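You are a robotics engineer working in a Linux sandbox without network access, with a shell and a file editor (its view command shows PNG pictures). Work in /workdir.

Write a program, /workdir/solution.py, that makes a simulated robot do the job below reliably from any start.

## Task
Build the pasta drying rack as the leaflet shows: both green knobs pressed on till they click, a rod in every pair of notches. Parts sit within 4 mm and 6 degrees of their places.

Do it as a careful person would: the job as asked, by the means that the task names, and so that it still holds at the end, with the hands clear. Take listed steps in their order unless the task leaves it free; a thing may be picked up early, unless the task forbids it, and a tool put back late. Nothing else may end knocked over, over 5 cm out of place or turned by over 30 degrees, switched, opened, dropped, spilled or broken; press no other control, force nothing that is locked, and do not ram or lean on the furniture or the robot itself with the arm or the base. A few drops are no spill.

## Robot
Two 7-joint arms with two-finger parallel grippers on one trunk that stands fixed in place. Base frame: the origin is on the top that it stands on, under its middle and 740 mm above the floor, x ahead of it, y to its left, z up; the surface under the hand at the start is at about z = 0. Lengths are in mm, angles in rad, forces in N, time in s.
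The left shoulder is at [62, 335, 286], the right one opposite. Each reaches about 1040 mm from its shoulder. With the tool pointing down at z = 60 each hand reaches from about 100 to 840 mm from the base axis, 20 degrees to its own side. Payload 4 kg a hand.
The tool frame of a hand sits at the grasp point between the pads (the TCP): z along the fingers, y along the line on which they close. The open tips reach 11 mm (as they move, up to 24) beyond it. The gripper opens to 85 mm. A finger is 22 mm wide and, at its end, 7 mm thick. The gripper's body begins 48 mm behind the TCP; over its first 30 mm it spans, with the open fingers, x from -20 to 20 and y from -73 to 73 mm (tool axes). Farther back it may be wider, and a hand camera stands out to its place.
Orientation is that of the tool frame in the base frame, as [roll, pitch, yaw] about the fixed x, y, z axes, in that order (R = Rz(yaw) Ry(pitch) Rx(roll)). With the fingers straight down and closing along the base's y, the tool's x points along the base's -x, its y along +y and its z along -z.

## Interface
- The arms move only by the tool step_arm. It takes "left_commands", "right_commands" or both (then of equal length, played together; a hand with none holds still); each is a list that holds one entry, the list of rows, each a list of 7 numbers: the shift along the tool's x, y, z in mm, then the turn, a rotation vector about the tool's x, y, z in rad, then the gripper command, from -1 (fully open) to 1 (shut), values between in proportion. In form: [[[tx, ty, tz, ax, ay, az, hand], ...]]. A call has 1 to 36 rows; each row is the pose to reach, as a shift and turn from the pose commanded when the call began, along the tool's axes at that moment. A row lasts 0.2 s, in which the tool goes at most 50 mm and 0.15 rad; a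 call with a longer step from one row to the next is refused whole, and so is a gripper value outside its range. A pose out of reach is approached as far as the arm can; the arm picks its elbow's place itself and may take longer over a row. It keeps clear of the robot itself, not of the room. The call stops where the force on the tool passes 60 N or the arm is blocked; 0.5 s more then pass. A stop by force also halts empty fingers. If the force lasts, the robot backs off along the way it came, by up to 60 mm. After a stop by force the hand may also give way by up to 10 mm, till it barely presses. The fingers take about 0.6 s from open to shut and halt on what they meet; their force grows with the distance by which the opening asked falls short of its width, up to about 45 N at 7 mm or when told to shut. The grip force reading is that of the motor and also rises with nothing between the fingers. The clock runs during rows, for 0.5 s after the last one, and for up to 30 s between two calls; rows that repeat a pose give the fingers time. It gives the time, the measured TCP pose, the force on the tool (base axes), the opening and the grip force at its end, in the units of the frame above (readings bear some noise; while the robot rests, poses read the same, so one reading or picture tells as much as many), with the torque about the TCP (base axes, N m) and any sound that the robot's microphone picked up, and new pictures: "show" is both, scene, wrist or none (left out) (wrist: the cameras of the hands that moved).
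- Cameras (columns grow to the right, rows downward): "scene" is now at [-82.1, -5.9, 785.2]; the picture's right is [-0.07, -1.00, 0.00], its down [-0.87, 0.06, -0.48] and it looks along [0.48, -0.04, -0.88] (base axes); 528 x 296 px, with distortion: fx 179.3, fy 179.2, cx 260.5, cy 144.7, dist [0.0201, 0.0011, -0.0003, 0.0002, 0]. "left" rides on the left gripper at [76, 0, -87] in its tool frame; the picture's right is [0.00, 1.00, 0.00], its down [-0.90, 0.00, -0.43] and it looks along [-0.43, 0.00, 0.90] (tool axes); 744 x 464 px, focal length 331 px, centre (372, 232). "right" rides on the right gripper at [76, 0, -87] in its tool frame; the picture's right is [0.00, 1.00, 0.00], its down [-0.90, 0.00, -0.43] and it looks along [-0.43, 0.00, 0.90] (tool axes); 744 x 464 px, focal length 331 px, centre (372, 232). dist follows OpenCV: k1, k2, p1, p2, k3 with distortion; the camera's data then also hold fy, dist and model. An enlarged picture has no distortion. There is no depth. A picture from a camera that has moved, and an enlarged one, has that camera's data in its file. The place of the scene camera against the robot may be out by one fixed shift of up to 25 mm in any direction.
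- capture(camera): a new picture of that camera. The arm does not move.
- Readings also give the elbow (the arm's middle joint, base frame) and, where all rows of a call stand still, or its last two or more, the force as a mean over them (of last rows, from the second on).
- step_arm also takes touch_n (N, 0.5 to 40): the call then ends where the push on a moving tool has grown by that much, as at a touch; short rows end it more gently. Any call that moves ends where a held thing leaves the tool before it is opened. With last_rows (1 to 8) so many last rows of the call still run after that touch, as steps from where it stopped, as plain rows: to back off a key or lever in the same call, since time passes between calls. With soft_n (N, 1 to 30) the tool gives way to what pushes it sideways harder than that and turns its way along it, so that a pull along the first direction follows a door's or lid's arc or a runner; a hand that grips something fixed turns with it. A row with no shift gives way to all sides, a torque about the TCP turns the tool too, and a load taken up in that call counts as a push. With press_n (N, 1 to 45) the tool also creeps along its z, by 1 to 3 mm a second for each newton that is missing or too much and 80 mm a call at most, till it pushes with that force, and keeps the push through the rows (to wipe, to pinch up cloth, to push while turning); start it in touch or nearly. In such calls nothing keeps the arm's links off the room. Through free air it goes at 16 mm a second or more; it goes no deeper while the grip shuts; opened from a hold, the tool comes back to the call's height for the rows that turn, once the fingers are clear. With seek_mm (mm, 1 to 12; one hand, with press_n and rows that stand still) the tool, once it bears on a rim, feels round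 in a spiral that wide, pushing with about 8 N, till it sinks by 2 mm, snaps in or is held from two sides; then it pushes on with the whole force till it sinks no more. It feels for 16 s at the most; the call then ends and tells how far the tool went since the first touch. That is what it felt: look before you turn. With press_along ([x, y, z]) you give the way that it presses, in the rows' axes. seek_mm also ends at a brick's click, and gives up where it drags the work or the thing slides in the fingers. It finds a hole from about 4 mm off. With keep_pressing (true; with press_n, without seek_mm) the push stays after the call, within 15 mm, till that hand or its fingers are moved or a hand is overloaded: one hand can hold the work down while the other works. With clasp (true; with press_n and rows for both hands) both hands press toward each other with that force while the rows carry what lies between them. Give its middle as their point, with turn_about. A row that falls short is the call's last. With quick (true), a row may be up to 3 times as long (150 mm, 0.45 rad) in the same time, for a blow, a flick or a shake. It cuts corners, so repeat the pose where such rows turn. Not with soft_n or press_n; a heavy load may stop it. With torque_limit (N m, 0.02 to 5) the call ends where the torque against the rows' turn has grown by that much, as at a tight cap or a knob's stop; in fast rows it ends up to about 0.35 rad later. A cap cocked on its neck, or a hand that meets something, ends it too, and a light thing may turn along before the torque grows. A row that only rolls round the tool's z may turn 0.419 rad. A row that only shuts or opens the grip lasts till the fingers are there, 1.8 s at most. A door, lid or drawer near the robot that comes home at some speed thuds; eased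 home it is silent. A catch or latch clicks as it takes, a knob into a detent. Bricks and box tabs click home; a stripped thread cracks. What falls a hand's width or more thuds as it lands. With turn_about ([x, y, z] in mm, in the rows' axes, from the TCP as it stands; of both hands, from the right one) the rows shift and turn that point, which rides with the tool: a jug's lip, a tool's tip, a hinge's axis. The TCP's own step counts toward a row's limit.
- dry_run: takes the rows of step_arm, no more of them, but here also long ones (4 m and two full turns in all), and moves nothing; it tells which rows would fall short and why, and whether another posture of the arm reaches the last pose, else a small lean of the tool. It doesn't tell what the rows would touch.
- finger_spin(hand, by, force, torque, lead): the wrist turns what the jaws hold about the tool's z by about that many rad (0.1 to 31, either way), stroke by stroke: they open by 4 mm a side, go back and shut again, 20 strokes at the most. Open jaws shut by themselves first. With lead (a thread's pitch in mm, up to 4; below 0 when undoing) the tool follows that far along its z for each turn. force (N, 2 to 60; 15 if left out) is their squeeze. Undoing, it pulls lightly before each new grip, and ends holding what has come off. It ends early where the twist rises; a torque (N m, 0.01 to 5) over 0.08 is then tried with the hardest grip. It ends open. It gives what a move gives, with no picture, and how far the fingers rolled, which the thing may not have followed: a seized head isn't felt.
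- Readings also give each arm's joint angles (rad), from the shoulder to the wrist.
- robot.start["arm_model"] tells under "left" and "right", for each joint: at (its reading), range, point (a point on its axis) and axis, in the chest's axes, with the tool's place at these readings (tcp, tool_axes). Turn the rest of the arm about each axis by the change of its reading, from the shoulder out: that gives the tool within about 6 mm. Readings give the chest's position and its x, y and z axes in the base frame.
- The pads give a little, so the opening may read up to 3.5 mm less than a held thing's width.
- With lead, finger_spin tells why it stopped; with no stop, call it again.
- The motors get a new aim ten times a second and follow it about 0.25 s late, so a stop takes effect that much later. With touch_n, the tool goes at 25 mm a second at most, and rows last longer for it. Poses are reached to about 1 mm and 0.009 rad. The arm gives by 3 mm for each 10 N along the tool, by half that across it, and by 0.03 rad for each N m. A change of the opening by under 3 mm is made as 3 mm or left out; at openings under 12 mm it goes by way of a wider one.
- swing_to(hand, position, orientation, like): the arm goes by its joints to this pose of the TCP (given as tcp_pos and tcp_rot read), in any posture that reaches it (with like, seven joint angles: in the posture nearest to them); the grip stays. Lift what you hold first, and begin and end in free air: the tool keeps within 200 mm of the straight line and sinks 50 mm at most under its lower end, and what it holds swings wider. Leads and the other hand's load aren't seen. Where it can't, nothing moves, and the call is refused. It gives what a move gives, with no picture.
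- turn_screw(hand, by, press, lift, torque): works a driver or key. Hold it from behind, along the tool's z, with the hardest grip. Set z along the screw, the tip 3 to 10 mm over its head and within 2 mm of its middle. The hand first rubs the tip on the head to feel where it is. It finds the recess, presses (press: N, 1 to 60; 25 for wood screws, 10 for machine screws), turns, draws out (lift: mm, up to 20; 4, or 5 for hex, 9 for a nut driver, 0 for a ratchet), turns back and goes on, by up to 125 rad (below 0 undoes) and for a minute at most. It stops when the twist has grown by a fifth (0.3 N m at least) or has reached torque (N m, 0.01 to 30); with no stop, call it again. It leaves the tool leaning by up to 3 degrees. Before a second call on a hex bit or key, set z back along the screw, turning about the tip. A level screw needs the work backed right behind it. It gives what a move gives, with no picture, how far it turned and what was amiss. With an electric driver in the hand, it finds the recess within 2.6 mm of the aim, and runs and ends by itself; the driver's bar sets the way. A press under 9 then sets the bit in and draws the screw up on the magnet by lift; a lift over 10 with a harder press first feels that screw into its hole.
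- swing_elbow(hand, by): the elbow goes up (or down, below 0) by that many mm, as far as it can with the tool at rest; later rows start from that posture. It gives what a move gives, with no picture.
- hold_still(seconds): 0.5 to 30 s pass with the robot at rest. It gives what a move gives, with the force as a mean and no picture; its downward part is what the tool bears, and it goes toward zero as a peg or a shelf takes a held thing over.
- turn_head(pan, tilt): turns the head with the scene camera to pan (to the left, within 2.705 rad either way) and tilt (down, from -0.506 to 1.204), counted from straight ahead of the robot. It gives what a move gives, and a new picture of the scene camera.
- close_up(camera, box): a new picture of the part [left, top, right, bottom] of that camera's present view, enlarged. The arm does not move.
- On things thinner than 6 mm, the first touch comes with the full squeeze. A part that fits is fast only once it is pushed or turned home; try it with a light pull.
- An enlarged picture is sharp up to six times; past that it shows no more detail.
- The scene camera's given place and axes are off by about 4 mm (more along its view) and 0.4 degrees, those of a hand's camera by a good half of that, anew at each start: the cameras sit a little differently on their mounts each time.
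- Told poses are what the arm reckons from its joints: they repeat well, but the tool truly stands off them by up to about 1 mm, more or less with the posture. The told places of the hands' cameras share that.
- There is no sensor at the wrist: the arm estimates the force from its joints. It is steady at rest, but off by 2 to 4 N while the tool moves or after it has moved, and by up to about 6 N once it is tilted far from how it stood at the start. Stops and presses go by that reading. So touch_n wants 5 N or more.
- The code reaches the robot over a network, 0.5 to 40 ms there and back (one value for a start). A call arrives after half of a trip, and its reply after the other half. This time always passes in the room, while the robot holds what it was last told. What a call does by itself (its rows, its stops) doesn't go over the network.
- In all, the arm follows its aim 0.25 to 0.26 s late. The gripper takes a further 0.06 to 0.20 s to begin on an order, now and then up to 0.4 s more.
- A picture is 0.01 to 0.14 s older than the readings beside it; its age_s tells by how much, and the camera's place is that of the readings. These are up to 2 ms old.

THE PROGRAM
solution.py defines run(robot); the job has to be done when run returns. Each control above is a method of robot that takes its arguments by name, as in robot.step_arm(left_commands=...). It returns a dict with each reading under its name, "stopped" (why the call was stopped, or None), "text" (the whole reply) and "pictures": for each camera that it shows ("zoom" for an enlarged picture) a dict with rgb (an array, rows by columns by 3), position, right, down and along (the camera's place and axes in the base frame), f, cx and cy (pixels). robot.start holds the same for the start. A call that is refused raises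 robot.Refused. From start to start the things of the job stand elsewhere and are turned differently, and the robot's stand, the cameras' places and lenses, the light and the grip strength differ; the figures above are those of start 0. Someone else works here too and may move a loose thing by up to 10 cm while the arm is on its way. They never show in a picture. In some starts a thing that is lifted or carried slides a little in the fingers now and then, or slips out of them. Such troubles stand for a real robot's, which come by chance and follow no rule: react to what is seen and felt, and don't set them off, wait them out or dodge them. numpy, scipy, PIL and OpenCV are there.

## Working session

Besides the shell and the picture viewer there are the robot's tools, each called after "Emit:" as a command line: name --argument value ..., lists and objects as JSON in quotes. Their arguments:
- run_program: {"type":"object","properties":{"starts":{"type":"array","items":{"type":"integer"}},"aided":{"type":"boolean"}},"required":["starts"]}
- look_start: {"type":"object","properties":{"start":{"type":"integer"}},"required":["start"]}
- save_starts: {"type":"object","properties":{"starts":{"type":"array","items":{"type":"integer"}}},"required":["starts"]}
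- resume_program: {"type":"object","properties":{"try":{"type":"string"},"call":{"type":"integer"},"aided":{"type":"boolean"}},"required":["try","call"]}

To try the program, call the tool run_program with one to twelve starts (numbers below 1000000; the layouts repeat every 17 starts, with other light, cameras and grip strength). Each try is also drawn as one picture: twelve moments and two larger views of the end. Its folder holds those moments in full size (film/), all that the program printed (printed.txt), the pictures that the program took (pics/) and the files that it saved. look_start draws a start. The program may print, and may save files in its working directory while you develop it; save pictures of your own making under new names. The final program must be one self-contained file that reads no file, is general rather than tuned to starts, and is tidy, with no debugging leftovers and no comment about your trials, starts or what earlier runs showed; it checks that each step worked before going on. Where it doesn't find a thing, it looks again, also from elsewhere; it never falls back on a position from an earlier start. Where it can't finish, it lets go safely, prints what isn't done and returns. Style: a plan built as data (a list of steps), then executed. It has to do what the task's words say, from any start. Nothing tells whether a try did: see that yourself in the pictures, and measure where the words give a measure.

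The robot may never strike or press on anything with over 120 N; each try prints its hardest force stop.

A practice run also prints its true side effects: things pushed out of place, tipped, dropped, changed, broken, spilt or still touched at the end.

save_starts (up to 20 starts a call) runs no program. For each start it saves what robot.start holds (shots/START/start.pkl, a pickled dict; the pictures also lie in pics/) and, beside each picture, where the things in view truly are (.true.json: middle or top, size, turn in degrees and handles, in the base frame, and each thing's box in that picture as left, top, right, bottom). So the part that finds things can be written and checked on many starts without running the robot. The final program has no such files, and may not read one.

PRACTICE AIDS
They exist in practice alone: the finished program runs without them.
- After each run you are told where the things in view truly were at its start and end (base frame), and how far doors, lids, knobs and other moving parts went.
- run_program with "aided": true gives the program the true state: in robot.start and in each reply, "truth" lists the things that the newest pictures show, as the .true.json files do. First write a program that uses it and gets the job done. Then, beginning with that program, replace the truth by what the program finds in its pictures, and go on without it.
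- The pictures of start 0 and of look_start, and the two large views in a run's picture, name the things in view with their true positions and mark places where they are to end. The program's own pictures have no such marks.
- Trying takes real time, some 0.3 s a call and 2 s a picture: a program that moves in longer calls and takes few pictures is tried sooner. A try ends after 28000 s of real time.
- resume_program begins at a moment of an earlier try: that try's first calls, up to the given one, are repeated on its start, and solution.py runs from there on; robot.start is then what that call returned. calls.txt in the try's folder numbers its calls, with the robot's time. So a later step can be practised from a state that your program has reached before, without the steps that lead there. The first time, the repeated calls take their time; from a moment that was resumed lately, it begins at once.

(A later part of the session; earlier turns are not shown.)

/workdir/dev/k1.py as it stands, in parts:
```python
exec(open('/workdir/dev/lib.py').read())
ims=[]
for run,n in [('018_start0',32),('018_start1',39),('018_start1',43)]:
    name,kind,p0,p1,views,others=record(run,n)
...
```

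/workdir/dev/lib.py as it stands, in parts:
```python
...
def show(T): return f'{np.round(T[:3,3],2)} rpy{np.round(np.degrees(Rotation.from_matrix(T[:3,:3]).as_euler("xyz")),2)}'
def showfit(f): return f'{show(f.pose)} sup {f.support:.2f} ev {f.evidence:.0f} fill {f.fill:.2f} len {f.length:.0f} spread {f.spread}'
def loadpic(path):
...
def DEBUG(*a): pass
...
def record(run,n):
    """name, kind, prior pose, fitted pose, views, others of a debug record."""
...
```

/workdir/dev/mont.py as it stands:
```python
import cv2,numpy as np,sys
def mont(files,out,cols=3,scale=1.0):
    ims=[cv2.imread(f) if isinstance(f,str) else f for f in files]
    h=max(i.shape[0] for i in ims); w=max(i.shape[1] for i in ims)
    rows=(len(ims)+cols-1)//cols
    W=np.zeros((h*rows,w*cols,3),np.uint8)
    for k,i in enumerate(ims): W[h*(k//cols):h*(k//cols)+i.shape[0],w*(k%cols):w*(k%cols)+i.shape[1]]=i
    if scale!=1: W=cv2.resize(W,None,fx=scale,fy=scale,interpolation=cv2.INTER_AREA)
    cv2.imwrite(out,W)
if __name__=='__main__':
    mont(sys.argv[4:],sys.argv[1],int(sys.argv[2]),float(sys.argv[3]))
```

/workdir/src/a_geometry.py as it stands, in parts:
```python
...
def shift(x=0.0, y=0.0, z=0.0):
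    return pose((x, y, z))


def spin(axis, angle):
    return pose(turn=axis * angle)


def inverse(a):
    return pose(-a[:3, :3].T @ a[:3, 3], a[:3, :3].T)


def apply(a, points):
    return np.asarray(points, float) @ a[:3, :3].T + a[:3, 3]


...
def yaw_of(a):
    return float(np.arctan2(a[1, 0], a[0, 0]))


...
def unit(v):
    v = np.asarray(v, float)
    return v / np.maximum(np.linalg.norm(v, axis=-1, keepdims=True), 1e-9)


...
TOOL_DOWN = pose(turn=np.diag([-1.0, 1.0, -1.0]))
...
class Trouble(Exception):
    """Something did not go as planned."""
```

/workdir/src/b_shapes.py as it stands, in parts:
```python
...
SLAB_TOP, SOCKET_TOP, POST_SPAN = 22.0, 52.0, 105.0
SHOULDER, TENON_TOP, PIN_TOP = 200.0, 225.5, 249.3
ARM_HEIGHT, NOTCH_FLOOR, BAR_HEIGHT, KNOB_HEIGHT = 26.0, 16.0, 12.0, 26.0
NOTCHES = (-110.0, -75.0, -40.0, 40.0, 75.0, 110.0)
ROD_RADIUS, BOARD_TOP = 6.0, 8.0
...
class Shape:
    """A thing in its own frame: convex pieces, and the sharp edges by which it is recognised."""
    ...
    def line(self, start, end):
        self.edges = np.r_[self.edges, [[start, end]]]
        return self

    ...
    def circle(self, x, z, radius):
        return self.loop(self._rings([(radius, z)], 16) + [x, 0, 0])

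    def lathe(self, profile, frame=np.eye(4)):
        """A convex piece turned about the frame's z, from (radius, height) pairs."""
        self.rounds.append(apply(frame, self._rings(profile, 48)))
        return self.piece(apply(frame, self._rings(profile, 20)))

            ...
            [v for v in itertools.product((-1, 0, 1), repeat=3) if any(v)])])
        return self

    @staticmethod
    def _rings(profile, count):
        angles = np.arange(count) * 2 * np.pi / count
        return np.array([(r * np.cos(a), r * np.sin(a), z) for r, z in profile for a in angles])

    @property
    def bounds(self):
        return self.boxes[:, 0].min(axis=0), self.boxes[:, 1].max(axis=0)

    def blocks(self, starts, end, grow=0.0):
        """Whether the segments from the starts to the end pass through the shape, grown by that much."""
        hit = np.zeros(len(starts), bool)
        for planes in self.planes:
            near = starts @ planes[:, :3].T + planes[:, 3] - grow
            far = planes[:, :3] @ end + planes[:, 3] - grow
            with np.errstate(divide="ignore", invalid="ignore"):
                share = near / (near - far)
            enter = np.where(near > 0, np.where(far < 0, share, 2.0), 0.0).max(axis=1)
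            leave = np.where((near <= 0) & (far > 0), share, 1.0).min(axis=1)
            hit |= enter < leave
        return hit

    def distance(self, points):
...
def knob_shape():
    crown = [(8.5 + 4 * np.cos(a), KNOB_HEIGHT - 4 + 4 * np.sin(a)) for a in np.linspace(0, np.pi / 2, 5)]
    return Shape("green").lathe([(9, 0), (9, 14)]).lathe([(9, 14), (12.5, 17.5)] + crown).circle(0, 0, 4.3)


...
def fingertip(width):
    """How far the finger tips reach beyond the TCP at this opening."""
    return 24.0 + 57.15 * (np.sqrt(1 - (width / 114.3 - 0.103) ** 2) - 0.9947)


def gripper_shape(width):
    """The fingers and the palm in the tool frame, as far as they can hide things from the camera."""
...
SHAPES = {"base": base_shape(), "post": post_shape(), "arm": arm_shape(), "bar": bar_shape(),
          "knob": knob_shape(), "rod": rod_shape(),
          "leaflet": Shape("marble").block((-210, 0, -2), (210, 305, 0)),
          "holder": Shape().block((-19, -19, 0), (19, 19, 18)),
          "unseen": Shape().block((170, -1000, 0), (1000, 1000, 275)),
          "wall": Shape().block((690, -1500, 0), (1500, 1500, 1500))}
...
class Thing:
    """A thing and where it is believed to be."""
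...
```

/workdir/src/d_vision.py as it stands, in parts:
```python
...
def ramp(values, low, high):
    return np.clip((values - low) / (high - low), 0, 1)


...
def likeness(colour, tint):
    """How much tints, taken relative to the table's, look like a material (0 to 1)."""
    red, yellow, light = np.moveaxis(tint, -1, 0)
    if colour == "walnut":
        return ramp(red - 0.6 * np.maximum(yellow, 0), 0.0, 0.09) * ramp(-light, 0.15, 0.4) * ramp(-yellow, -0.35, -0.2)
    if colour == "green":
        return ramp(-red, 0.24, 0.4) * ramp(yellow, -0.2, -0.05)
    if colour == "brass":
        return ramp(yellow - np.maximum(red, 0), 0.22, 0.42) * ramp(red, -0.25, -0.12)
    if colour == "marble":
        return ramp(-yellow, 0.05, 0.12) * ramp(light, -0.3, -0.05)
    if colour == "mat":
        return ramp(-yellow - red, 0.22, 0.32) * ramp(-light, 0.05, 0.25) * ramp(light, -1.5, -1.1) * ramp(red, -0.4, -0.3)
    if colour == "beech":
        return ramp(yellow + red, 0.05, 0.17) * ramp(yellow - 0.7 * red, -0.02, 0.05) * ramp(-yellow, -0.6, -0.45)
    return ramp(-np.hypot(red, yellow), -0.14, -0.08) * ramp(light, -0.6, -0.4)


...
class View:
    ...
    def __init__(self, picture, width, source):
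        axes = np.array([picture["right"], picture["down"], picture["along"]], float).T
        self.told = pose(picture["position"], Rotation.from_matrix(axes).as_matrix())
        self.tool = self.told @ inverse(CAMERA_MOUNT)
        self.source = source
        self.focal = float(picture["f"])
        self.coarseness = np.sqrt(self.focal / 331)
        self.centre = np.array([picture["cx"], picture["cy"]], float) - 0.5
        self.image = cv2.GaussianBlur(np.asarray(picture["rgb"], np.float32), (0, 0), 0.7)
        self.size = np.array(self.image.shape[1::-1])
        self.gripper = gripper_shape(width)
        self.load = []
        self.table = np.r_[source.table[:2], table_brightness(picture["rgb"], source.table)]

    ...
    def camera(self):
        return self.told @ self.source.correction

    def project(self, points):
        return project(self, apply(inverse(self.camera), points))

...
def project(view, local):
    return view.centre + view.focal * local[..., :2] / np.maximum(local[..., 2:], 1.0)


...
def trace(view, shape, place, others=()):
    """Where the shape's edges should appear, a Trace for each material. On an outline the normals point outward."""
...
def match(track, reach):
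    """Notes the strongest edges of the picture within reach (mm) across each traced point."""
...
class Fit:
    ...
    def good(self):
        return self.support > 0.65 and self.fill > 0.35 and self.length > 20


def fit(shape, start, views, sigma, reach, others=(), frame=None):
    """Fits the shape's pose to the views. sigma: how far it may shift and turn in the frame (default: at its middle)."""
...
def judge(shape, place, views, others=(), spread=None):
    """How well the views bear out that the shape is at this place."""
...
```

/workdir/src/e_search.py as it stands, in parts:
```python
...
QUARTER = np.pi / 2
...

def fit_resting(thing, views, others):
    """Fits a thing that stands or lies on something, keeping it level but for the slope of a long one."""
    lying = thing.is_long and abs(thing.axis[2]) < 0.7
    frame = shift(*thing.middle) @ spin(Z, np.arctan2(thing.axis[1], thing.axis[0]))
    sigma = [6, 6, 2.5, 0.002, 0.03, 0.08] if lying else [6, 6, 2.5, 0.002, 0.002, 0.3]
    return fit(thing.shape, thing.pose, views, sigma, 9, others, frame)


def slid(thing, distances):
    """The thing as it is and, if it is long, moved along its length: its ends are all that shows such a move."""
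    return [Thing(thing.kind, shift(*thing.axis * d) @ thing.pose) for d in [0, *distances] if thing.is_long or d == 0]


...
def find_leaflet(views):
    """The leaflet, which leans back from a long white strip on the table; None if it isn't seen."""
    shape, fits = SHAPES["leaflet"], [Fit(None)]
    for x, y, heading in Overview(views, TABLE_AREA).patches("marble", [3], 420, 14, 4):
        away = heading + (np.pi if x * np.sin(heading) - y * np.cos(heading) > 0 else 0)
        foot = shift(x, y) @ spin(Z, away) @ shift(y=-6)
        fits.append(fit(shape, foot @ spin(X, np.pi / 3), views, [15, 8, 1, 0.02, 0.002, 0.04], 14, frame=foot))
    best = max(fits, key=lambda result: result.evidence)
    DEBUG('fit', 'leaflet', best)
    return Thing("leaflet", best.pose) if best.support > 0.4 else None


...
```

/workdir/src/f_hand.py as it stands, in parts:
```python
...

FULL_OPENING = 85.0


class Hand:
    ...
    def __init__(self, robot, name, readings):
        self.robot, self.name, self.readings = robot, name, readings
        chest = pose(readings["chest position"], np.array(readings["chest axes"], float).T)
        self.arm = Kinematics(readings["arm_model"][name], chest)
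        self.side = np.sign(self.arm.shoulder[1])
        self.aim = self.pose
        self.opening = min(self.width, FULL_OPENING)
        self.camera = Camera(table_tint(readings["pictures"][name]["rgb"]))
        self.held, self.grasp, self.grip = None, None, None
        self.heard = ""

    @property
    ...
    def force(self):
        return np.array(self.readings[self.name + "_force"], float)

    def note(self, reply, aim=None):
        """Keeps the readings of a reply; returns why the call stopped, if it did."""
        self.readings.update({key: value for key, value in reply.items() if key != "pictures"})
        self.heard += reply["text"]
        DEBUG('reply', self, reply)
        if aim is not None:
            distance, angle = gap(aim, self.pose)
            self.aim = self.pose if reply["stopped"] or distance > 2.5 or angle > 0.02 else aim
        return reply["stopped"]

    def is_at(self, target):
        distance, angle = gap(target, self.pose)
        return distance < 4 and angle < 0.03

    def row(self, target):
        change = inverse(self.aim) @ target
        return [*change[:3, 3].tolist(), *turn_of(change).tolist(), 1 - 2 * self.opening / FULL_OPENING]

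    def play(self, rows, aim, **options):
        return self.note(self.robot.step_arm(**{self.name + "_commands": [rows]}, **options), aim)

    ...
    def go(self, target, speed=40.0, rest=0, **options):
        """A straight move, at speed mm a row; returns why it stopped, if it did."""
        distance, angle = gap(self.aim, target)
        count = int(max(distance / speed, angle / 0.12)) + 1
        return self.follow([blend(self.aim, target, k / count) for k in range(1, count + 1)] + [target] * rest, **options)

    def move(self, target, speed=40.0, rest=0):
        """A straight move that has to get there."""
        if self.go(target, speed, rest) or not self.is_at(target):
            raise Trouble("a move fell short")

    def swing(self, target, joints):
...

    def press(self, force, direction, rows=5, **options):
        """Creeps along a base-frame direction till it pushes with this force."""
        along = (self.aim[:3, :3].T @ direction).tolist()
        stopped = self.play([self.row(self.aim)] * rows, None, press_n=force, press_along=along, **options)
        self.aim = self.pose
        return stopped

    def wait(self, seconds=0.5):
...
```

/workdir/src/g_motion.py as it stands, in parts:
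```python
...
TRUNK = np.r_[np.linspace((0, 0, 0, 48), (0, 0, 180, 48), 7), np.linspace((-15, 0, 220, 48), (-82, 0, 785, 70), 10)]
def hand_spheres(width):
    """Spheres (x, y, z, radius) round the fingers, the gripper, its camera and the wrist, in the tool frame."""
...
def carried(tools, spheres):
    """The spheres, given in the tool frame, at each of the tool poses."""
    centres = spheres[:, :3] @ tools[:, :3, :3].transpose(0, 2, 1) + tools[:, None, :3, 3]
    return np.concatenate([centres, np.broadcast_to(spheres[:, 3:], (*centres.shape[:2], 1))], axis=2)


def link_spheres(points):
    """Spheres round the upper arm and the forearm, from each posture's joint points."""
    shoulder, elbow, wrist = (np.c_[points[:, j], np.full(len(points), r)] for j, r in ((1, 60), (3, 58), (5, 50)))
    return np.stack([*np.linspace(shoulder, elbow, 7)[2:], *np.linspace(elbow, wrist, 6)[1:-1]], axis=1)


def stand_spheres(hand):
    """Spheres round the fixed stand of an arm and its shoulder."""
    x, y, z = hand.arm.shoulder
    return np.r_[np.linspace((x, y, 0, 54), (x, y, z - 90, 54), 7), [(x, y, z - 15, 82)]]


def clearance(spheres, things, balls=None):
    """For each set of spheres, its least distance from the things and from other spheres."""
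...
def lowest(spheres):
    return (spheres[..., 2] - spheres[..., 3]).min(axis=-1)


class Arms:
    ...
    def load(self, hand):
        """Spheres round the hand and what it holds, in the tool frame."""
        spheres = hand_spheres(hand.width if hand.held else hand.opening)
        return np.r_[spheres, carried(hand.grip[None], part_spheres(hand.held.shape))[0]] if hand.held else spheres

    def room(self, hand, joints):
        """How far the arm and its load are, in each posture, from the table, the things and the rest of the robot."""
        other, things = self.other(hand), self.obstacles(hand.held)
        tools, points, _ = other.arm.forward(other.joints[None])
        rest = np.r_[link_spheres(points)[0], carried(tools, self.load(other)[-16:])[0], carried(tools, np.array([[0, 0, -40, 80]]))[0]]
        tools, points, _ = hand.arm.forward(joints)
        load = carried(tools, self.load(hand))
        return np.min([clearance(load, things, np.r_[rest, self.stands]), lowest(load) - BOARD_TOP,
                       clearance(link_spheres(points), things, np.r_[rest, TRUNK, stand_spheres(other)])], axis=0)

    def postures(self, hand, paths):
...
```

View /workdir/pics/m.png

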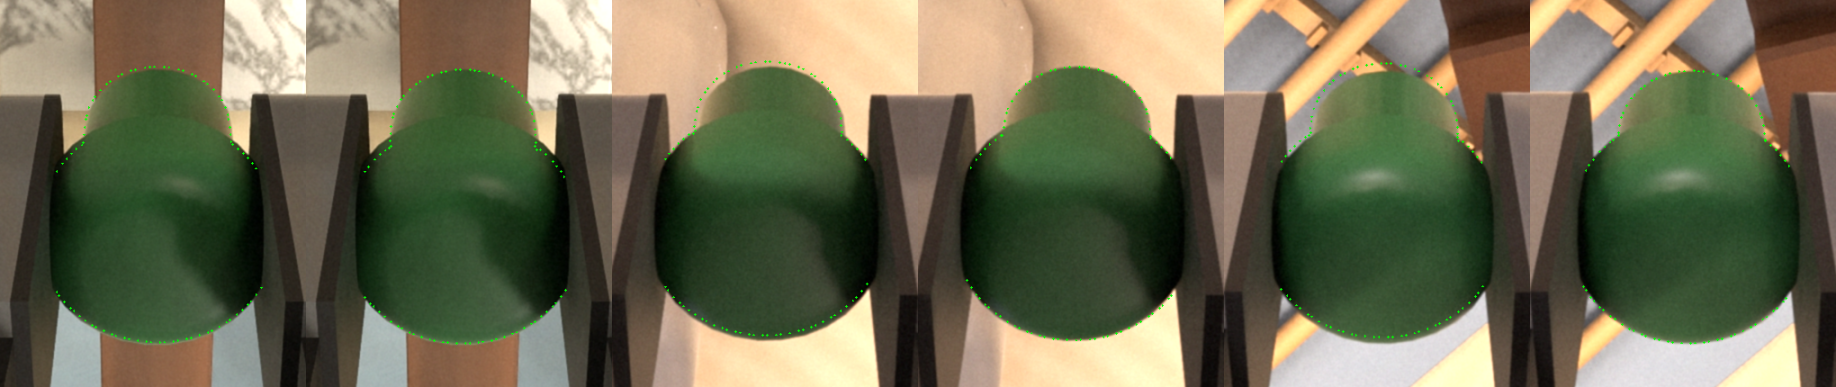

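```bash
cd /workdir && cat > dev/k2.py <<'EOF'
exec(open('/workdir/dev/lib.py').read())
from scipy.optimize import least_squares
recs=[record(r,n) for r,n in [('018_start0',32),('018_start1',39),('018_start1',43),('018_start0',31),('018_start1',37),('018_start1',38),('018_start1',42),('018_start5',27)]]
def shape(p):
    r0,c,h1,h2,rc,rz,H,R=p
    crown=[(R-rc+rc*np.cos(a),H-rz+rz*np.sin(a)) for a in np.linspace(0,np.pi/2,7)]
    return Shape('green').lathe([(r0-c,0),(r0,c),(r0,h1)]).lathe([(r0,h1),(R,h2)]+crown)
def report(sh,verbose=True):
    rows=[]
    for name,kind,p0,p1,views,others in recs:
        held=name.startswith('held'); st=p0.copy() if held else shift(*p1[:2,3],0 if p1[2,3]<4 else 8)
        vs=[v for v in views if v.focal>500]
        f=fit(sh,st,vs,[3,3,0.3,0.0005,0.0005,0.001],2,others,frame=st)
        free=fit(sh,f.pose,vs,[3,3,3,0.03,0.03,0.001],2,others,frame=st@shift(z=18))
        if verbose: print(name,(inverse(st)@f.pose)[:3,3].round(2),f'{f.support:.2f}',' free',show(inverse(st)@free.pose))
        for v in vs:
            for t in trace(v,sh,f.pose,others):
                match(t,1.0); o=t.offsets[:,0]/t.scale; ok=t.strengths[:,0]>0.3
                c=apply(inverse(f.pose),v.camera[:3,3]); side=(unit(t.points[:,:2])@unit(c[:2]))
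                rows+=[(held,p[2],np.hypot(*p[:2]),s,d) for p,s,d,k in zip(t.points,side,o,ok) if k]
    rows=np.array(rows)
    for held in (1,0):
        for lo,hi in [(-1,1),(1,13),(13,18.5),(18.5,23),(23,27)]:
            for a,b in [(-1.1,-0.75),(-0.75,-0.3),(-0.3,0.3),(0.3,0.75),(0.75,1.1)]:
                m=(rows[:,0]==held)&(rows[:,1]>lo)&(rows[:,1]<=hi)&(rows[:,3]>a)&(rows[:,3]<=b)
                if m.sum()>5: print('held' if held else 'exam',(lo,hi),(a,b),m.sum(),f'{np.median(rows[m,4]):.2f}')
report(shape([9,0.01,14,17.5,4,4,26,12.5]))
EOF
python3 dev/k2.py
```

```text
held knob [ 0.5 -0.1 -0.3] 0.96  free [-0.06  0.21  1.18] rpy[ 1.04 -3.27 -0.03]
held knob [ 0.72  0.24 -0.01] 0.99  free [0.23 0.44 1.23] rpy[ 0.75 -2.33 -0.02]
held knob [ 1.24  0.2  -0.41] 0.98  free [0.85 0.23 0.71] rpy[ 0.09 -2.39 -0.  ]
examine knob [ 0.29 -0.21 -0.7 ] 0.99  free [-0.2   0.08 -1.48] rpy[0.34 0.67 0.  ]
examine knob [ 0.16  0.14 -0.25] 0.97  free [-0.19 -0.28 -0.54] rpy[-1.03  0.75 -0.01]
examine knob [ 0.04  0.23 -0.27] 0.99  free [-0.11 -0.28 -0.49] rpy[-1.28  0.41 -0.  ]
examine knob [ 0.04  0.06 -0.13] 0.99  free [-0.14 -0.65 -0.3 ] rpy[-2.05  0.44 -0.01]
examine knob [ 0.19  0.24 -0.58] 1.00  free [-0.07 -0.25 -0.89] rpy[-1.18  0.53 -0.01]
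held (-1, 1) (-0.3, 0.3) 8 0.24
held (-1, 1) (0.3, 0.75) 22 0.07
held (-1, 1) (0.75, 1.1) 43 -0.02
held (1, 13) (-0.3, 0.3) 12 0.22
held (13, 18.5) (0.3, 0.75) 32 0.42
held (13, 18.5) (0.75, 1.1) 6 0.59
held (23, 27) (-1.1, -0.75) 65 -0.01
held (23, 27) (-0.75, -0.3) 40 -0.03
exam (-1, 1) (0.3, 0.75) 33 -0.20
exam (-1, 1) (0.75, 1.1) 88 -0.34
exam (13, 18.5) (-0.3, 0.3) 38 -0.15
exam (13, 18.5) (0.3, 0.75) 85 -0.07
exam (13, 18.5) (0.75, 1.1) 22 0.09
exam (18.5, 23) (-0.3, 0.3) 90 -0.12
exam (23, 27) (-1.1, -0.75) 153 0.01
exam (23, 27) (-0.75, -0.3) 113 -0.06
exam (23, 27) (-0.3, 0.3) 31 -0.07
```

```bash
cd /workdir && cat > dev/k3.py <<'EOF'
exec(open('/workdir/dev/k2.py').read().rsplit('report(',1)[0])
def shape(p):
    r0,c,h1,rc,H,R=p; A=np.linspace(0,np.pi/2,6)
    return Shape('green').lathe([(r0-c+c*np.sin(a),c-c*np.cos(a)) for a in A]+[(r0,h1+1)]).lathe([(R-rc+rc*np.sin(a),h1+rc-rc*np.cos(a)) for a in A]+[(R-rc+rc*np.cos(a),H-rc+rc*np.sin(a)) for a in A])
p=np.array([9,1.0,14,4,26,12.5])
# edge pixels once
E=[]
sh=shape(p)
for name,kind,p0,p1,views,others in recs:
    held=name.startswith('held'); st=p0.copy() if held else shift(*p1[:2,3],0 if p1[2,3]<4 else 8)
    vs=[v for v in views if v.focal>500]; f=fit(sh,st,vs,[3,3,0.3,0.0005,0.0005,0.001],2,others,frame=st); e=[]
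    for v in vs:
        for t in trace(v,sh,f.pose,others):
            match(t,0.9); ok=t.strengths[:,0]>0.3; e.append((v,(t.pixels+t.normals*t.offsets[:,:1])[ok],t.scale[ok]))
    E.append((st,f.pose,e,held))
def res(x):
    sh=shape(x[:6]); out=[]
    for k,(st,fp,e,held) in enumerate(E):
        d=x[8+3*k:11+3*k]; T=st@shift(*d); out.append([d[2]/0.4])
        for v,px,sc in e:
            hulls=[cv2.convexHull(np.float32(v.project(apply(T,r)))) for r in sh.rounds]
            out.append([(-max(cv2.pointPolygonTest(h,(float(a),float(b)),True) for h in hulls)-x[6])/s/0.3 for (a,b),s in zip(px,sc)])
    return np.r_[np.concatenate(out),(x[:6]-p)/[0.3,2,1,2,0.3,0.1],x[7]]
x0=np.r_[p,0,0,np.concatenate([(inverse(st)@fp)[:3,3] for st,fp,e,h in E])]
r=least_squares(res,x0,loss='soft_l1',diff_step=None,x_scale=1,jac=lambda x:np.stack([(res(x+0.03*d)-res(x-0.03*d))/0.06 for d in np.eye(len(x))],1),max_nfev=12)
print(r.x[:8],r.x[8:].reshape(-1,3),r.cost,0.5*(res(x0)**2).sum())
report(shape(r.x[:6]))
EOF
OMP_NUM_THREADS=1 python3 dev/k3.py
```

```text
[ 9.138  0.54  12.837  3.983 26.149 12.53  -1.539  0.   ] [[-0.135  0.01   0.35 ]
 [ 0.187  0.242  0.561]
 [ 0.697  0.198  0.188]
 [ 0.113 -0.217 -0.791]
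 [ 0.067  0.072 -0.133]
 [ 0.084  0.246  0.036]
 [-0.026  0.022  0.09 ]
 [ 0.115  0.214 -0.396]] 90.64176547057893 180.13021701833344
held knob [ 0.41 -0.1  -0.38] 1.00  free [ 0.63  0.2  -0.56] rpy[ 0.99 -0.25 -0.  ]
held knob [ 0.73  0.23 -0.19] 1.00  free [ 0.87  0.42 -0.43] rpy[0.84 0.17 0.  ]
held knob [ 1.27  0.18 -0.62] 1.00  free [ 1.48  0.2  -0.96] rpy[0.13 0.24 0.  ]
examine knob [ 0.3  -0.18 -0.86] 0.99  free [-0.29  0.17 -1.78] rpy[0.39 0.79 0.  ]
examine knob [ 0.22  0.17 -0.33] 0.97  free [-0.23 -0.42 -0.87] rpy[-1.32  0.75 -0.01]
examine knob [ 0.01  0.28 -0.38] 0.99  free [-0.23 -0.42 -0.83] rpy[-1.52  0.67 -0.01]
examine knob [ 0.03 -0.01 -0.37] 0.99  free [-0.14 -0.8  -0.67] rpy[-2.19  0.28 -0.01]
examine knob [ 0.21  0.14 -0.79] 0.99  free [-0.12 -0.41 -1.35] rpy[-1.27  0.47 -0.01]
held (-1, 1) (0.3, 0.75) 23 0.02
held (-1, 1) (0.75, 1.1) 45 -0.04
held (1, 13) (-0.3, 0.3) 10 0.08
held (13, 18.5) (0.3, 0.75) 33 -0.06
held (23, 27) (-1.1, -0.75) 64 -0.02
held (23, 27) (-0.75, -0.3) 39 -0.01
exam (-1, 1) (0.3, 0.75) 30 -0.27
exam (-1, 1) (0.75, 1.1) 94 -0.39
exam (13, 18.5) (-0.3, 0.3) 41 -0.22
exam (13, 18.5) (0.3, 0.75) 87 -0.16
exam (13, 18.5) (0.75, 1.1) 24 -0.19
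exam (18.5, 23) (-0.3, 0.3) 108 -0.14
exam (23, 27) (-1.1, -0.75) 154 -0.02
exam (23, 27) (-0.75, -0.3) 111 -0.07
exam (23, 27) (-0.3, 0.3) 18 -0.13
```

```bash
cd /workdir && python3 - <<'EOF'
import json
for n in (10,15):
    for t in json.load(open(f'shots/{n}/pics/000_scene.true.json'))['things']:
        if 'knob' in t['name']: print(n,t)
EOF
grep -h "again\|sight\|things" runs/018_start2/log.txt | sed -n 14,34p | cut -c1-200; python3 dev/mont.py pics/m.png 1 1 runs/018_start2/film.png; python3 -c "
import cv2;im=cv2.imread('/workdir/runs/018_start2/film.png');print(im.shape); import glob;print(glob.glob('/workdir/runs/018_start2/film/*'))"
```

```text
10 {'name': 'green knob', 'centre': [455.0, 92.0, 12.0], 'size': [25.0, 25.0, 26.0], 'yaw': -127.0, 'tilt': 82, 'foot_top_z': [-4.0, 28.0], 'box': [253, 93, 258, 100]}
10 {'name': 'green knob', 'centre': [331.0, 35.0, 13.0], 'size': [25.0, 25.0, 26.0], 'yaw': -92.0, 'tilt': 0, 'foot_top_z': [0.0, 26.0], 'box': [261, 116, 267, 122]}
15 {'name': 'green knob', 'centre': [319.0, 214.0, 21.0], 'size': [25.0, 25.0, 26.0], 'yaw': -1.0, 'tilt': 0, 'foot_top_z': [8.0, 34.0], 'box': [216, 150, 222, 157]}
[  51.8]   sight knob [488.7 285.4   5.7] rpy[ 0.   0.  -1.3] sup 0.80 fill 0.55 ev 232 len 396
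[  51.8] things [('wall', [1095, 0, 750]), ('leaflet', [609, 21, 136]), ('base', [323, 21, 26]), ('post', [448, 358, 135]), ('post', [448, 433, 135]), ('arm', [292, 339, 21]), ('arm', [228, 339, 22]),
[ 235.2]   fit base again [323.2  21.5   0.2] rpy[ 0. -0. 97.] sup 0.95 fill 0.81 ev 7083 len 6056 
[ 235.2]   sight arm [292.6 339.    7.8] rpy[ 0.   0.2 89.8] sup 1.00 fill 0.79 ev 4176 len 2108
[ 235.2]   sight arm [228.  339.3   8.8] rpy[ 0.  -0.1 89.8] sup 1.00 fill 0.83 ev 4074 len 1898
[ 235.2]   sight bar [388.8 374.8   7.9] rpy[-0.  -0.1 81.6] sup 0.98 fill 0.95 ev 2758 len 2241
[ 235.2]   sight post [514.9 225.3  12.2] rpy[-150.3   89.9  -91.3] sup 0.96 fill 0.97 ev 2649 len 2295
[ 235.2]   sight rod [ 367.2 -314.4   26.8] rpy[ 0.  -0.2 84.7] sup 0.95 fill 0.97 ev 1800 len 1982
[ 235.2]   sight rod [ 327.6 -311.    28. ] rpy[ 0.  -0.3 84.7] sup 0.98 fill 0.95 ev 1780 len 1847
[ 235.2]   sight rod [ 287.  -307.    25.8] rpy[ 0.  -0.4 84.6] sup 0.95 fill 0.76 ev 1684 len 1839
[ 235.2]   sight post [448.6 433.    8.1] rpy[-0.1 -0.2 -0. ] sup 0.94 fill 0.88 ev 1627 len 1093
[ 235.2]   sight rod [ 247.3 -303.6   27. ] rpy[ 0.  -0.2 84.8] sup 0.94 fill 0.58 ev 1591 len 1780
[ 235.2]   sight rod [ 207.5 -300.    26.7] rpy[-0.   0.2 84.9] sup 0.90 fill 0.90 ev 1378 len 1704
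[ 235.2]   sight rod [ 167.5 -295.6   26.2] rpy[-0.   0.3 85. ] sup 0.89 fill 0.96 ev 1366 len 1700
[ 235.2]   sight knob [442.1 -85.8  -0.6] rpy[0.  0.  3.9] sup 0.99 fill 0.78 ev 399 len 410
[ 235.2]   sight bar [ 529.3 -333.4   13.3] rpy[90.   0.  89.9] sup 0.61 fill 0.58 ev 576 len 1904
[ 235.2]   sight knob [474.5 324.2   7.3] rpy[-0.  -0.  -2.5] sup 0.95 fill 1.00 ev 339 len 369
[ 235.2] things [('wall', [1095, 0, 750]), ('holder', [448, 358, 19]), ('holder', [448, 433, 19]), ('leaflet', [610, 20, 137]), ('base', [323, 22, 26]), ('post', [448, 433, 133]), ('post', [579, 332, 
[ 354.8]   fit base again [323.1  21.6   0.3] rpy[ 0.  0. 97.] sup 0.95 fill 0.81 ev 6192 len 5467 
[ 354.8]   fit post 1 again [335.8 -82.   22.1] rpy[ 0.  -0.1 96.7] sup 0.97 fill 0.82 ev 1852 len 1338 
[ 354.8]   sight arm [292.3 339.2   7.6] rpy[ 0.   0.4 90. ] sup 1.00 fill 0.80 ev 4345 len 2277
(1000, 1280, 3)
['/workdir/runs/018_start2/film/07_354s.png', '/workdir/runs/018_start2/film/05_193s.png', '/workdir/runs/018_start2/film/03_120s.png', '/workdir/runs/018_start2/film/11_973s.png', '/workdir/runs/018_start2/film/06_283s.png', '/workdir/runs/018_start2/film/10_799s.png', '/workdir/runs/018_start2/film/08_464s.png', '/workdir/runs/018_start2/film/00_0s.png', '/workdir/runs/018_start2/film/02_87s.png', '/workdir/runs/018_start2/film/04_153s.png', '/workdir/runs/018_start2/film/01_25s.png', '/workdir/runs/018_start2/film/09_576s.png']
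```

```bash
cd /workdir && python3 - <<'EOF'
import re
def sub(path,old,new):
    s=open(path).read(); assert s.count(old)==1,(path,old,s.count(old)); open(path,'w').write(s.replace(old,new))
sub('src/b_shapes.py','''    crown = [(8.5 + 4 * np.cos(a), KNOB_HEIGHT - 4 + 4 * np.sin(a)) for a in np.linspace(0, np.pi / 2, 5)]
    return Shape("green").lathe([(9, 0), (9, 14)]).lathe([(9, 14), (12.5, 17.5)] + crown).circle(0, 0, 4.3)
''','''    head = [(8.5 + 4 * np.cos(a), middle + side * 4 * np.sin(a))
            for middle, side in ((17, -1), (KNOB_HEIGHT - 4, 1)) for a in np.linspace(0, np.pi / 2, 5)]
    return Shape("green").lathe([(8.5, 0), (9, 0.5), (9, 13)]).lathe(head).circle(0, 0, 4.3)
''')
sub('src/d_vision.py','''    if colour == "mat":
        return ramp(-yellow - red, 0.22, 0.32) * ramp(-light, 0.05, 0.25) * ramp(light, -1.5, -1.1) * ramp(red, -0.4, -0.3)
''','')
sub('src/d_vision.py','return self.support > 0.65 and self.fill > 0.35 and self.length > 20','return self.length > 20 and self.support > (0.65 if self.fill > 0.35 else 0.8)')
sub('src/d_vision.py','''        self.gripper = gripper_shape(width)
''','''        self.gripper = gripper_shape(width)
        DEBUG('view', self, width)
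''')
sub('src/e_search.py','''def fit_resting(thing, views, others):
    """Fits a thing that stands or lies on something, keeping it level but for the slope of a long one."""
    lying = thing.is_long and abs(thing.axis[2]) < 0.7
    frame = shift(*thing.middle) @ spin(Z, np.arctan2(thing.axis[1], thing.axis[0]))
    sigma = [6, 6, 2.5, 0.002, 0.03, 0.08] if lying else [6, 6, 2.5, 0.002, 0.002, 0.3]
    return fit(thing.shape, thing.pose, views, sigma, 9, others, frame)


def slid(thing, distances):
    """The thing as it is and, if it is long, moved along its length: its ends are all that shows such a move."""
    return [Thing(thing.kind, shift(*thing.axis * d) @ thing.pose) for d in [0, *distances] if thing.is_long or d == 0]
''','''def strongest(fits):
    return max(fits, key=lambda result: result.evidence)


def fit_sliding(thing, views, sigma, reach, others=(), frame=None, span=0):
    """Fits a thing and, if it is long, tries it up to span along its length too: little but its ends shows such a move."""
    result = fit(thing.shape, thing.pose, views, sigma, reach, others, frame)
    if not thing.is_long or not span:
        return result
    axis = Thing(thing.kind, result.pose).axis
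    slid = strongest(judge(thing.shape, shift(*axis * distance) @ result.pose, views, others)
                     for distance in np.arange(-span, span + 1, 6) if distance)
    return strongest([result, fit(thing.shape, slid.pose, views, sigma, 5, others, frame)])


def fit_resting(thing, views, others, span=0):
    """Fits a thing that stands or lies on something, keeping it level but for the slope of a long one."""
    frame = shift(*thing.middle) @ spin(Z, thing.heading)
    sigma = [6, 6, 2.5, 0.002, 0.03, 0.08] if thing.is_lying else [6, 6, 2.5, 0.002, 0.002, 0.3]
    return fit_sliding(thing, views, sigma, 9, others, frame, span if thing.is_lying else 0)
''')
sub('src/e_search.py','best = max(fits, key=lambda result: result.evidence)\n    DEBUG','best = strongest(fits)\n    DEBUG')
sub('src/b_shapes.py','''    @property
    def bottom(self):''','''    @property
    def is_lying(self):
        return self.is_long and abs(self.axis[2]) < 0.7

    @property
    def heading(self):
        return float(np.arctan2(self.axis[1], self.axis[0]))

    @property
    def bottom(self):''')
sub('src/f_hand.py','''        if self.go(target, speed, rest) or not self.is_at(target):
            raise Trouble("a move fell short")
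''','''        for _ in range(2):
            if self.go(target, speed, rest):
                break
            if self.is_at(target):
                return
        raise Trouble("a move fell short")
''')
sub('src/f_hand.py','''    def press(self, force, direction, rows=5, **options):
        """Creeps along a base-frame direction till it pushes with this force."""
        along = (self.aim[:3, :3].T @ direction).tolist()
        stopped = self.play([self.row(self.aim)] * rows, None, press_n=force, press_along=along, **options)
        self.aim = self.pose
        return stopped
''','''    def press(self, force):
        """Creeps down till it pushes with this force, then eases off."""
        self.play([self.row(self.aim)] * 8, None, press_n=force, press_along=(-self.aim[2, :3]).tolist())
        self.aim = self.pose
        self.go(shift(z=GIVE * max(self.force[2] - 4, 0)) @ self.aim)
        self.aim = self.pose
''')
sub('src/f_hand.py','FULL_OPENING = 85.0\n','FULL_OPENING = 85.0\nGIVE = 0.3  # mm that the arm yields for each newton\n')
sub('src/f_hand.py','''        self.held, self.grasp, self.grip = None, None, None
        self.heard = ""
''','''        self.held, self.grasp, self.grip = None, None, None
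        self.clicked = False
''')
sub('src/f_hand.py','''        self.heard += reply["text"]
''','''        self.clicked |= any(line.startswith("heard") and ("snap" in line or "click" in line) for line in reply["text"].splitlines())
''')
sub('src/g_motion.py','''    return np.r_[np.linspace((x, y, 0, 54), (x, y, z - 90, 54), 7), [(x, y, z - 15, 82)]]''',
 '''    return np.r_[np.linspace((x, y, 0, 54), (x, y, z - 90, 54), 7), [(x, y, z - 15, 82), (x, y, z + 50, 75)]]''')
sub('src/g_motion.py','''        load = carried(tools, self.load(hand))
        return np.min([clearance(load, things, np.r_[rest, self.stands]), lowest(load) - BOARD_TOP,
                       clearance(link_spheres(points), things, np.r_[rest, TRUNK, stand_spheres(other)])], axis=0)
''','''        load, links = carried(tools, self.load(hand)), link_spheres(points)
        front, upper_arm = load[:, -36:, None], links[:, None, :3]
        own = np.linalg.norm((front - upper_arm)[..., :3], axis=3) - (front + upper_arm)[..., 3]
        return np.min([clearance(load, things, np.r_[rest, self.stands]), lowest(load) - BOARD_TOP, own.min(axis=(1, 2)),
                       clearance(links, things, np.r_[rest, TRUNK, stand_spheres(other)])], axis=0)
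''')
EOF
cat > src/h_plan.py <<'EOF'
# ----------------------------------------------------------------------------
# How each kind of part is handled, and the plan
# ----------------------------------------------------------------------------


@dataclass(eq=False)
class Grasp:
    """The pads close along the frame's y over the point (x, z), the finger tips reaching depth beyond it.

    A grasp that is not final serves only to set the part down in a better way.
    """
    point: tuple
    depth: float
    width: float
    lean: float = 0.0
    cost: float = 0.0
    final: bool = True
    frame: np.ndarray = field(default_factory=lambda: np.eye(4))

    @property
    def tool(self):
        """The tool's pose in the part's frame."""
        return (self.frame @ shift(self.point[0], 0, self.point[1]) @ TOOL_DOWN @ spin(Y, self.lean)
                @ shift(z=self.depth - fingertip(self.width)))

    @property
    def opening(self):
        return self.width + 13


def stick_grasps(width, height):
    """Grasps of a stick from each of its four sides: slanting near its end, then square at its middle."""
    sizes = [(width, height), (height, width)] * 2
    return [Grasp((x, deep / 2 - below), depth, wide, lean, cost, False, shift(z=height / 2) @ spin(X, k * QUARTER))
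            for x, below, depth, lean, cost in ((92, 5, -2, -0.87, 1.0), (0, 0, 9, 0, 0.5)) for k, (wide, deep) in enumerate(sizes)]


@dataclass
class Handling:
    """grasps: the ways to hold a part. symmetries: the moves that leave it as it is.
    entry: how far above its seat it meets its mates. play: how far off it may be and still go in.
    looks: where it is held (toward the camera, aside, above the seat) while the camera sees it and its mates.
    marks: its own points that are looked at closely.
    rests: how to set it down, the better way first, each with the grasp that takes it up again.
    push: the force by which it is felt to be home. drop: from how far above its seat it is let go instead.
    """
    grasps: list
    symmetries: list
    entry: float
    play: float
    looks: list
    marks: list
    rests: list
    push: float = 10.0
    drop: float = 0.0


def turns(count):
    return [spin(Z, 2 * np.pi * k / count) for k in range(count)]


UPRIGHT, ON_END = np.eye(4), spin(Y, -QUARTER)
POST_GRASPS = [Grasp((0, 190), 9, 24), Grasp((0, 190), 9, 24, 0.26, 1.0), Grasp((0, 190), 9, 24, -0.26, 0.8),
               Grasp((0, 188), 9, 24, -0.44, 1.6), Grasp((-3, 180), 7, 24, -0.61, 2.5),
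               Grasp((0, 110), 8, 24, -QUARTER, 0.5, False), Grasp((-3, 140), 8, 24, -0.8, 1.0, False)]
ARM_GRASPS = [Grasp((0, 13), 8.6, 22), Grasp((57, 13), 8.6, 22, 0, 0.5), Grasp((92, 13), 8.6, 22, 0, 1.8),
              *(Grasp((x, 13), 7, 22, lean, 1.2 + x / 60) for x in (0, 57, 92) for lean in (-0.35, 0.35))]
BAR_GRASPS = [Grasp((-30, 6), 3.4, 22), Grasp((-60, 6), 3.4, 22, 0, 0.8), Grasp((-30, 6), 1, 22, 0.3, 1.5),
              Grasp((-30, 6), 1, 22, -0.3, 1.5)]
KNOB_GRASPS = [Grasp((0, 20), 13.6, 25), Grasp((0, 20), 11, 25, 0.35, 1.5), Grasp((0, 20), 11, 25, -0.35, 1.5),
               Grasp((0, 3), 4.5, 18, -2.18, 1.0, False), Grasp((0, 19.5), 8, 25, -1.42, 0.5, False),
               Grasp((-2.6, 18), 7, 25, -0.61, 1.0, False)]
ROD_GRASPS = [Grasp((-50, 0), 12, 12), Grasp((-50, 0), 4.5, 12, 0, 1.0), Grasp((-70, 0), 4.5, 12, 0, 1.6),
              *(Grasp((-50, 0), 1.8, 12, lean, 3.5) for lean in (-0.3, 0.3)), Grasp((20, 0), 4.5, 12, 0, 0.5, False)]
HANDLING = {
    "post": Handling(POST_GRASPS, turns(4), entry=30, play=2.0, looks=[(-15, 25, 75), (0, 0, 45)],
                     marks=[(0, 0, 0), (0, 0, 60)], rests=[(UPRIGHT, POST_GRASPS[0]), (spin(Y, QUARTER), POST_GRASPS[-1])]),
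    "arm": Handling(ARM_GRASPS + stick_grasps(22, ARM_HEIGHT), turns(2), entry=49.5, play=2.0,
                    looks=[(0, -35, 85), (0, 32, 62)], marks=[(-30, 0, 26), (0, 0, 26)],
                    rests=[(UPRIGHT, ARM_GRASPS[1]), (ON_END, stick_grasps(22, ARM_HEIGHT)[0])]),
    "bar": Handling(BAR_GRASPS + stick_grasps(22, BAR_HEIGHT),
                    turns(2) + [turn @ shift(z=BAR_HEIGHT) @ spin(X, np.pi) for turn in turns(2)], entry=23.5, play=1.3,
                    looks=[(-190, -28, 55), (0, 28, 36)], marks=[(-120, 0, 12), (-95, 0, 12)],
                    rests=[(UPRIGHT, BAR_GRASPS[0]), (ON_END, stick_grasps(22, BAR_HEIGHT)[0])], push=8.0),
    "knob": Handling(KNOB_GRASPS, turns(24), entry=11, play=1.2, looks=[(-60, 0, 48), (0, 0, 39)],
                     marks=[(0, 0, 5), (0, 0, 21)], rests=[(UPRIGHT, KNOB_GRASPS[0]), (spin(Y, 1.42), KNOB_GRASPS[-1])], push=6.0),
    "rod": Handling(ROD_GRASPS, turns(2), entry=10, play=2.0, looks=[(-200, 0, 65), (0, 0, 40)],
                    marks=[(-135, 0, 0), (-110, 0, 0)], rests=[(UPRIGHT, ROD_GRASPS[1])], push=6.0, drop=2.5),
}


@dataclass
class Step:
    """A part of this kind goes to this point of its mate, or midway between these points of its two mates."""
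    name: str
    kind: str
    mates: tuple
    point: tuple
    turn: float = 0.0
    clicks: bool = False

    def mouths(self, built):
        """Where the part first meets each mate."""
        return np.array([apply(built[mate].pose, self.point + HANDLING[self.kind].entry * Z) for mate in self.mates])

    def goal(self, built):
        mouths = self.mouths(built)
        heading = yaw_of(built["base"].pose) if len(mouths) == 1 else np.arctan2(*(mouths[1] - mouths[0])[1::-1])
        return shift(*mouths.mean(axis=0) - HANDLING[self.kind].entry * Z) @ spin(Z, heading + self.turn)


# The rods go to the two sides by turns, so that the rack stays balanced.
PLAN = [
    Step("post 1", "post", ("base",), (-POST_SPAN, 0, SLAB_TOP)),
    Step("post 2", "post", ("base",), (POST_SPAN, 0, SLAB_TOP)),
    Step("arm 1", "arm", ("post 1",), (0, 0, SHOULDER), turn=QUARTER),
    Step("arm 2", "arm", ("post 2",), (0, 0, SHOULDER), turn=QUARTER),
    Step("tie bar", "bar", ("post 1", "post 2"), (0, 0, SHOULDER + ARM_HEIGHT)),
    Step("knob 1", "knob", ("post 1",), (0, 0, SHOULDER + ARM_HEIGHT + BAR_HEIGHT + 0.5), clicks=True),
    Step("knob 2", "knob", ("post 2",), (0, 0, SHOULDER + ARM_HEIGHT + BAR_HEIGHT + 0.5), clicks=True),
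    *(Step(f"rod {number}", "rod", ("arm 1", "arm 2"), (notch, 0, NOTCH_FLOOR + ROD_RADIUS))
      for number, notch in enumerate(sorted(NOTCHES, key=abs), 1)),
]
EOF
python3 - <<'EOF'
exec(open('/workdir/dev/lib.py').read().replace("[a-y]_","[a-h]_"))
for k in HANDLING:
  for g in HANDLING[k].grasps:
    s=carried(g.tool[None],hand_spheres(g.width)); body=s[:, -16:]
    tip=apply(g.tool,[0,0,fingertip(g.width)])
    palm=s[0][[i for i,r in enumerate(hand_spheres(g.width)) if r[3]>=14]]
    print(k,g.point,g.lean,'dir',g.tool[:3,2].round(2),'close',g.tool[:3,1].round(1),'tip',tip.round(1),'palm clear',(SHAPES[k].distance(palm[:,:3])-palm[:,3]).min().round(1))
EOF
```

```text
post (0, 190) 0.0 dir [ 0.  0. -1.] close [0. 1. 0.] tip [  0.   0. 181.] palm clear 4.7
post (0, 190) 0.26 dir [-0.26  0.   -0.97] close [0. 1. 0.] tip [ -2.3   0.  181.3] palm clear 7.9
post (0, 190) -0.26 dir [ 0.26  0.   -0.97] close [0. 1. 0.] tip [  2.3   0.  181.3] palm clear 7.9
post (0, 188) -0.44 dir [ 0.43  0.   -0.9 ] close [0. 1. 0.] tip [  3.8   0.  179.9] palm clear 13.4
post (-3, 180) -0.61 dir [ 0.57  0.   -0.82] close [0. 1. 0.] tip [  1.    0.  174.3] palm clear 16.1
post (0, 110) -1.5707963267948966 dir [ 1.  0. -0.] close [0. 1. 0.] tip [  8.   0. 110.] palm clear 22.9
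post (-3, 140) -0.8 dir [ 0.72  0.   -0.7 ] close [0. 1. 0.] tip [  2.7   0.  134.4] palm clear 13.6
arm (0, 13) 0.0 dir [ 0.  0. -1.] close [0. 1. 0.] tip [0.  0.  4.4] palm clear 21.6
arm (57, 13) 0 dir [ 0.  0. -1.] close [0. 1. 0.] tip [57.   0.   4.4] palm clear 21.6
arm (92, 13) 0 dir [ 0.  0. -1.] close [0. 1. 0.] tip [92.   0.   4.4] palm clear 21.6
arm (0, 13) -0.35 dir [ 0.34  0.   -0.94] close [0. 1. 0.] tip [2.4 0.  6.4] palm clear 19.6
arm (0, 13) 0.35 dir [-0.34  0.   -0.94] close [0. 1. 0.] tip [-2.4  0.   6.4] palm clear 19.6
arm (57, 13) -0.35 dir [ 0.34  0.   -0.94] close [0. 1. 0.] tip [59.4  0.   6.4] palm clear 19.9
arm (57, 13) 0.35 dir [-0.34  0.   -0.94] close [0. 1. 0.] tip [54.6  0.   6.4] palm clear 20.0
arm (92, 13) -0.35 dir [ 0.34  0.   -0.94] close [0. 1. 0.] tip [94.4  0.   6.4] palm clear 19.9
arm (92, 13) 0.35 dir [-0.34  0.   -0.94] close [0. 1. 0.] tip [89.6  0.   6.4] palm clear 20.0
arm (92, 8.0) -0.87 dir [ 0.76  0.   -0.64] close [0. 1. 0.] tip [90.5  0.  22.3] palm clear -10.3
arm (92, 6.0) -0.87 dir [ 0.76  0.64 -0.  ] close [0. 0. 1.] tip [90.5 -7.3 13. ] palm clear -10.5
arm (92, 8.0) -0.87 dir [0.76 0.   0.64] close [ 0. -1.  0.] tip [90.5 -0.   3.7] palm clear -10.3
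arm (92, 6.0) -0.87 dir [ 0.76 -0.64  0.  ] close [ 0. -0. -1.] tip [90.5  7.3 13. ] palm clear -10.5
arm (0, 13.0) 0 dir [ 0.  0. -1.] close [0. 1. 0.] tip [ 0.  0. 17.] palm clear 32.5
arm (0, 11.0) 0 dir [ 0.  1. -0.] close [0. 0. 1.] tip [ 0. -2. 13.] palm clear 32.5
arm (0, 13.0) 0 dir [0. 0. 1.] close [ 0. -1.  0.] tip [ 0. -0.  9.] palm clear 32.5
arm (0, 11.0) 0 dir [ 0. -1.  0.] close [ 0. -0. -1.] tip [ 0.  2. 13.] palm clear 32.5
bar (-30, 6) 0.0 dir [ 0.  0. -1.] close [0. 1. 0.] tip [-30.    0.    2.6] palm clear 32.2
bar (-60, 6) 0 dir [ 0.  0. -1.] close [0. 1. 0.] tip [-60.    0.    2.6] palm clear 32.2
bar (-30, 6) 0.3 dir [-0.3   0.   -0.96] close [0. 1. 0.] tip [-30.3   0.    5. ] palm clear 31.2
bar (-30, 6) -0.3 dir [ 0.3   0.   -0.96] close [0. 1. 0.] tip [-29.7   0.    5. ] palm clear 31.2
bar (92, 1.0) -0.87 dir [ 0.76  0.   -0.64] close [0. 1. 0.] tip [90.5  0.   8.3] palm clear -10.3
bar (92, 6.0) -0.87 dir [ 0.76  0.64 -0.  ] close [0. 0. 1.] tip [90.5 -7.3  6. ] palm clear -10.2
bar (92, 1.0) -0.87 dir [0.76 0.   0.64] close [ 0. -1.  0.] tip [90.5 -0.   3.7] palm clear -10.3
bar (92, 6.0) -0.87 dir [ 0.76 -0.64  0.  ] close [ 0. -0. -1.] tip [90.5  7.3  6. ] palm clear -10.2
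bar (0, 6.0) 0 dir [ 0.  0. -1.] close [0. 1. 0.] tip [0. 0. 3.] palm clear 32.5
bar (0, 11.0) 0 dir [ 0.  1. -0.] close [0. 0. 1.] tip [ 0. -2.  6.] palm clear 32.5
bar (0, 6.0) 0 dir [0. 0. 1.] close [ 0. -1.  0.] tip [0. 0. 9.] palm clear 32.5
bar (0, 11.0) 0 dir [ 0. -1.  0.] close [ 0. -0. -1.] tip [0. 2. 6.] palm clear 32.5
knob (0, 20) 0.0 dir [ 0.  0. -1.] close [0. 1. 0.] tip [0.  0.  6.4] palm clear 23.2
knob (0, 20) 0.35 dir [-0.34  0.   -0.94] close [0. 1. 0.] tip [-3.8  0.   9.7] palm clear 22.6
knob (0, 20) -0.35 dir [ 0.34  0.   -0.94] close [0. 1. 0.] tip [3.8 0.  9.7] palm clear 22.6
knob (0, 3) -2.18 dir [0.82 0.   0.57] close [0. 1. 0.] tip [3.7 0.  5.6] palm clear 28.4
knob (0, 19.5) -1.42 dir [ 0.99  0.   -0.15] close [0. 1. 0.] tip [ 7.9  0.  18.3] palm clear 21.8
knob (-2.6, 18) -0.61 dir [ 0.57  0.   -0.82] close [0. 1. 0.] tip [ 1.4  0.  12.3] palm clear 23.5
rod (-50, 0) 0.0 dir [ 0.  0. -1.] close [0. 1. 0.] tip [-50.   0. -12.] palm clear 24.6
rod (-50, 0) 0 dir [ 0.  0. -1.] close [0. 1. 0.] tip [-50.    0.   -4.5] palm clear 31.2
rod (-70, 0) 0 dir [ 0.  0. -1.] close [0. 1. 0.] tip [-70.    0.   -4.5] palm clear 31.2
rod (-50, 0) -0.3 dir [ 0.3   0.   -0.96] close [0. 1. 0.] tip [-49.5   0.   -1.7] palm clear 30.6
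rod (-50, 0) 0.3 dir [-0.3   0.   -0.96] close [0. 1. 0.] tip [-50.5   0.   -1.7] palm clear 30.6
rod (20, 0) 0 dir [ 0.  0. -1.] close [0. 1. 0.] tip [20.   0.  -4.5] palm clear 31.2
```

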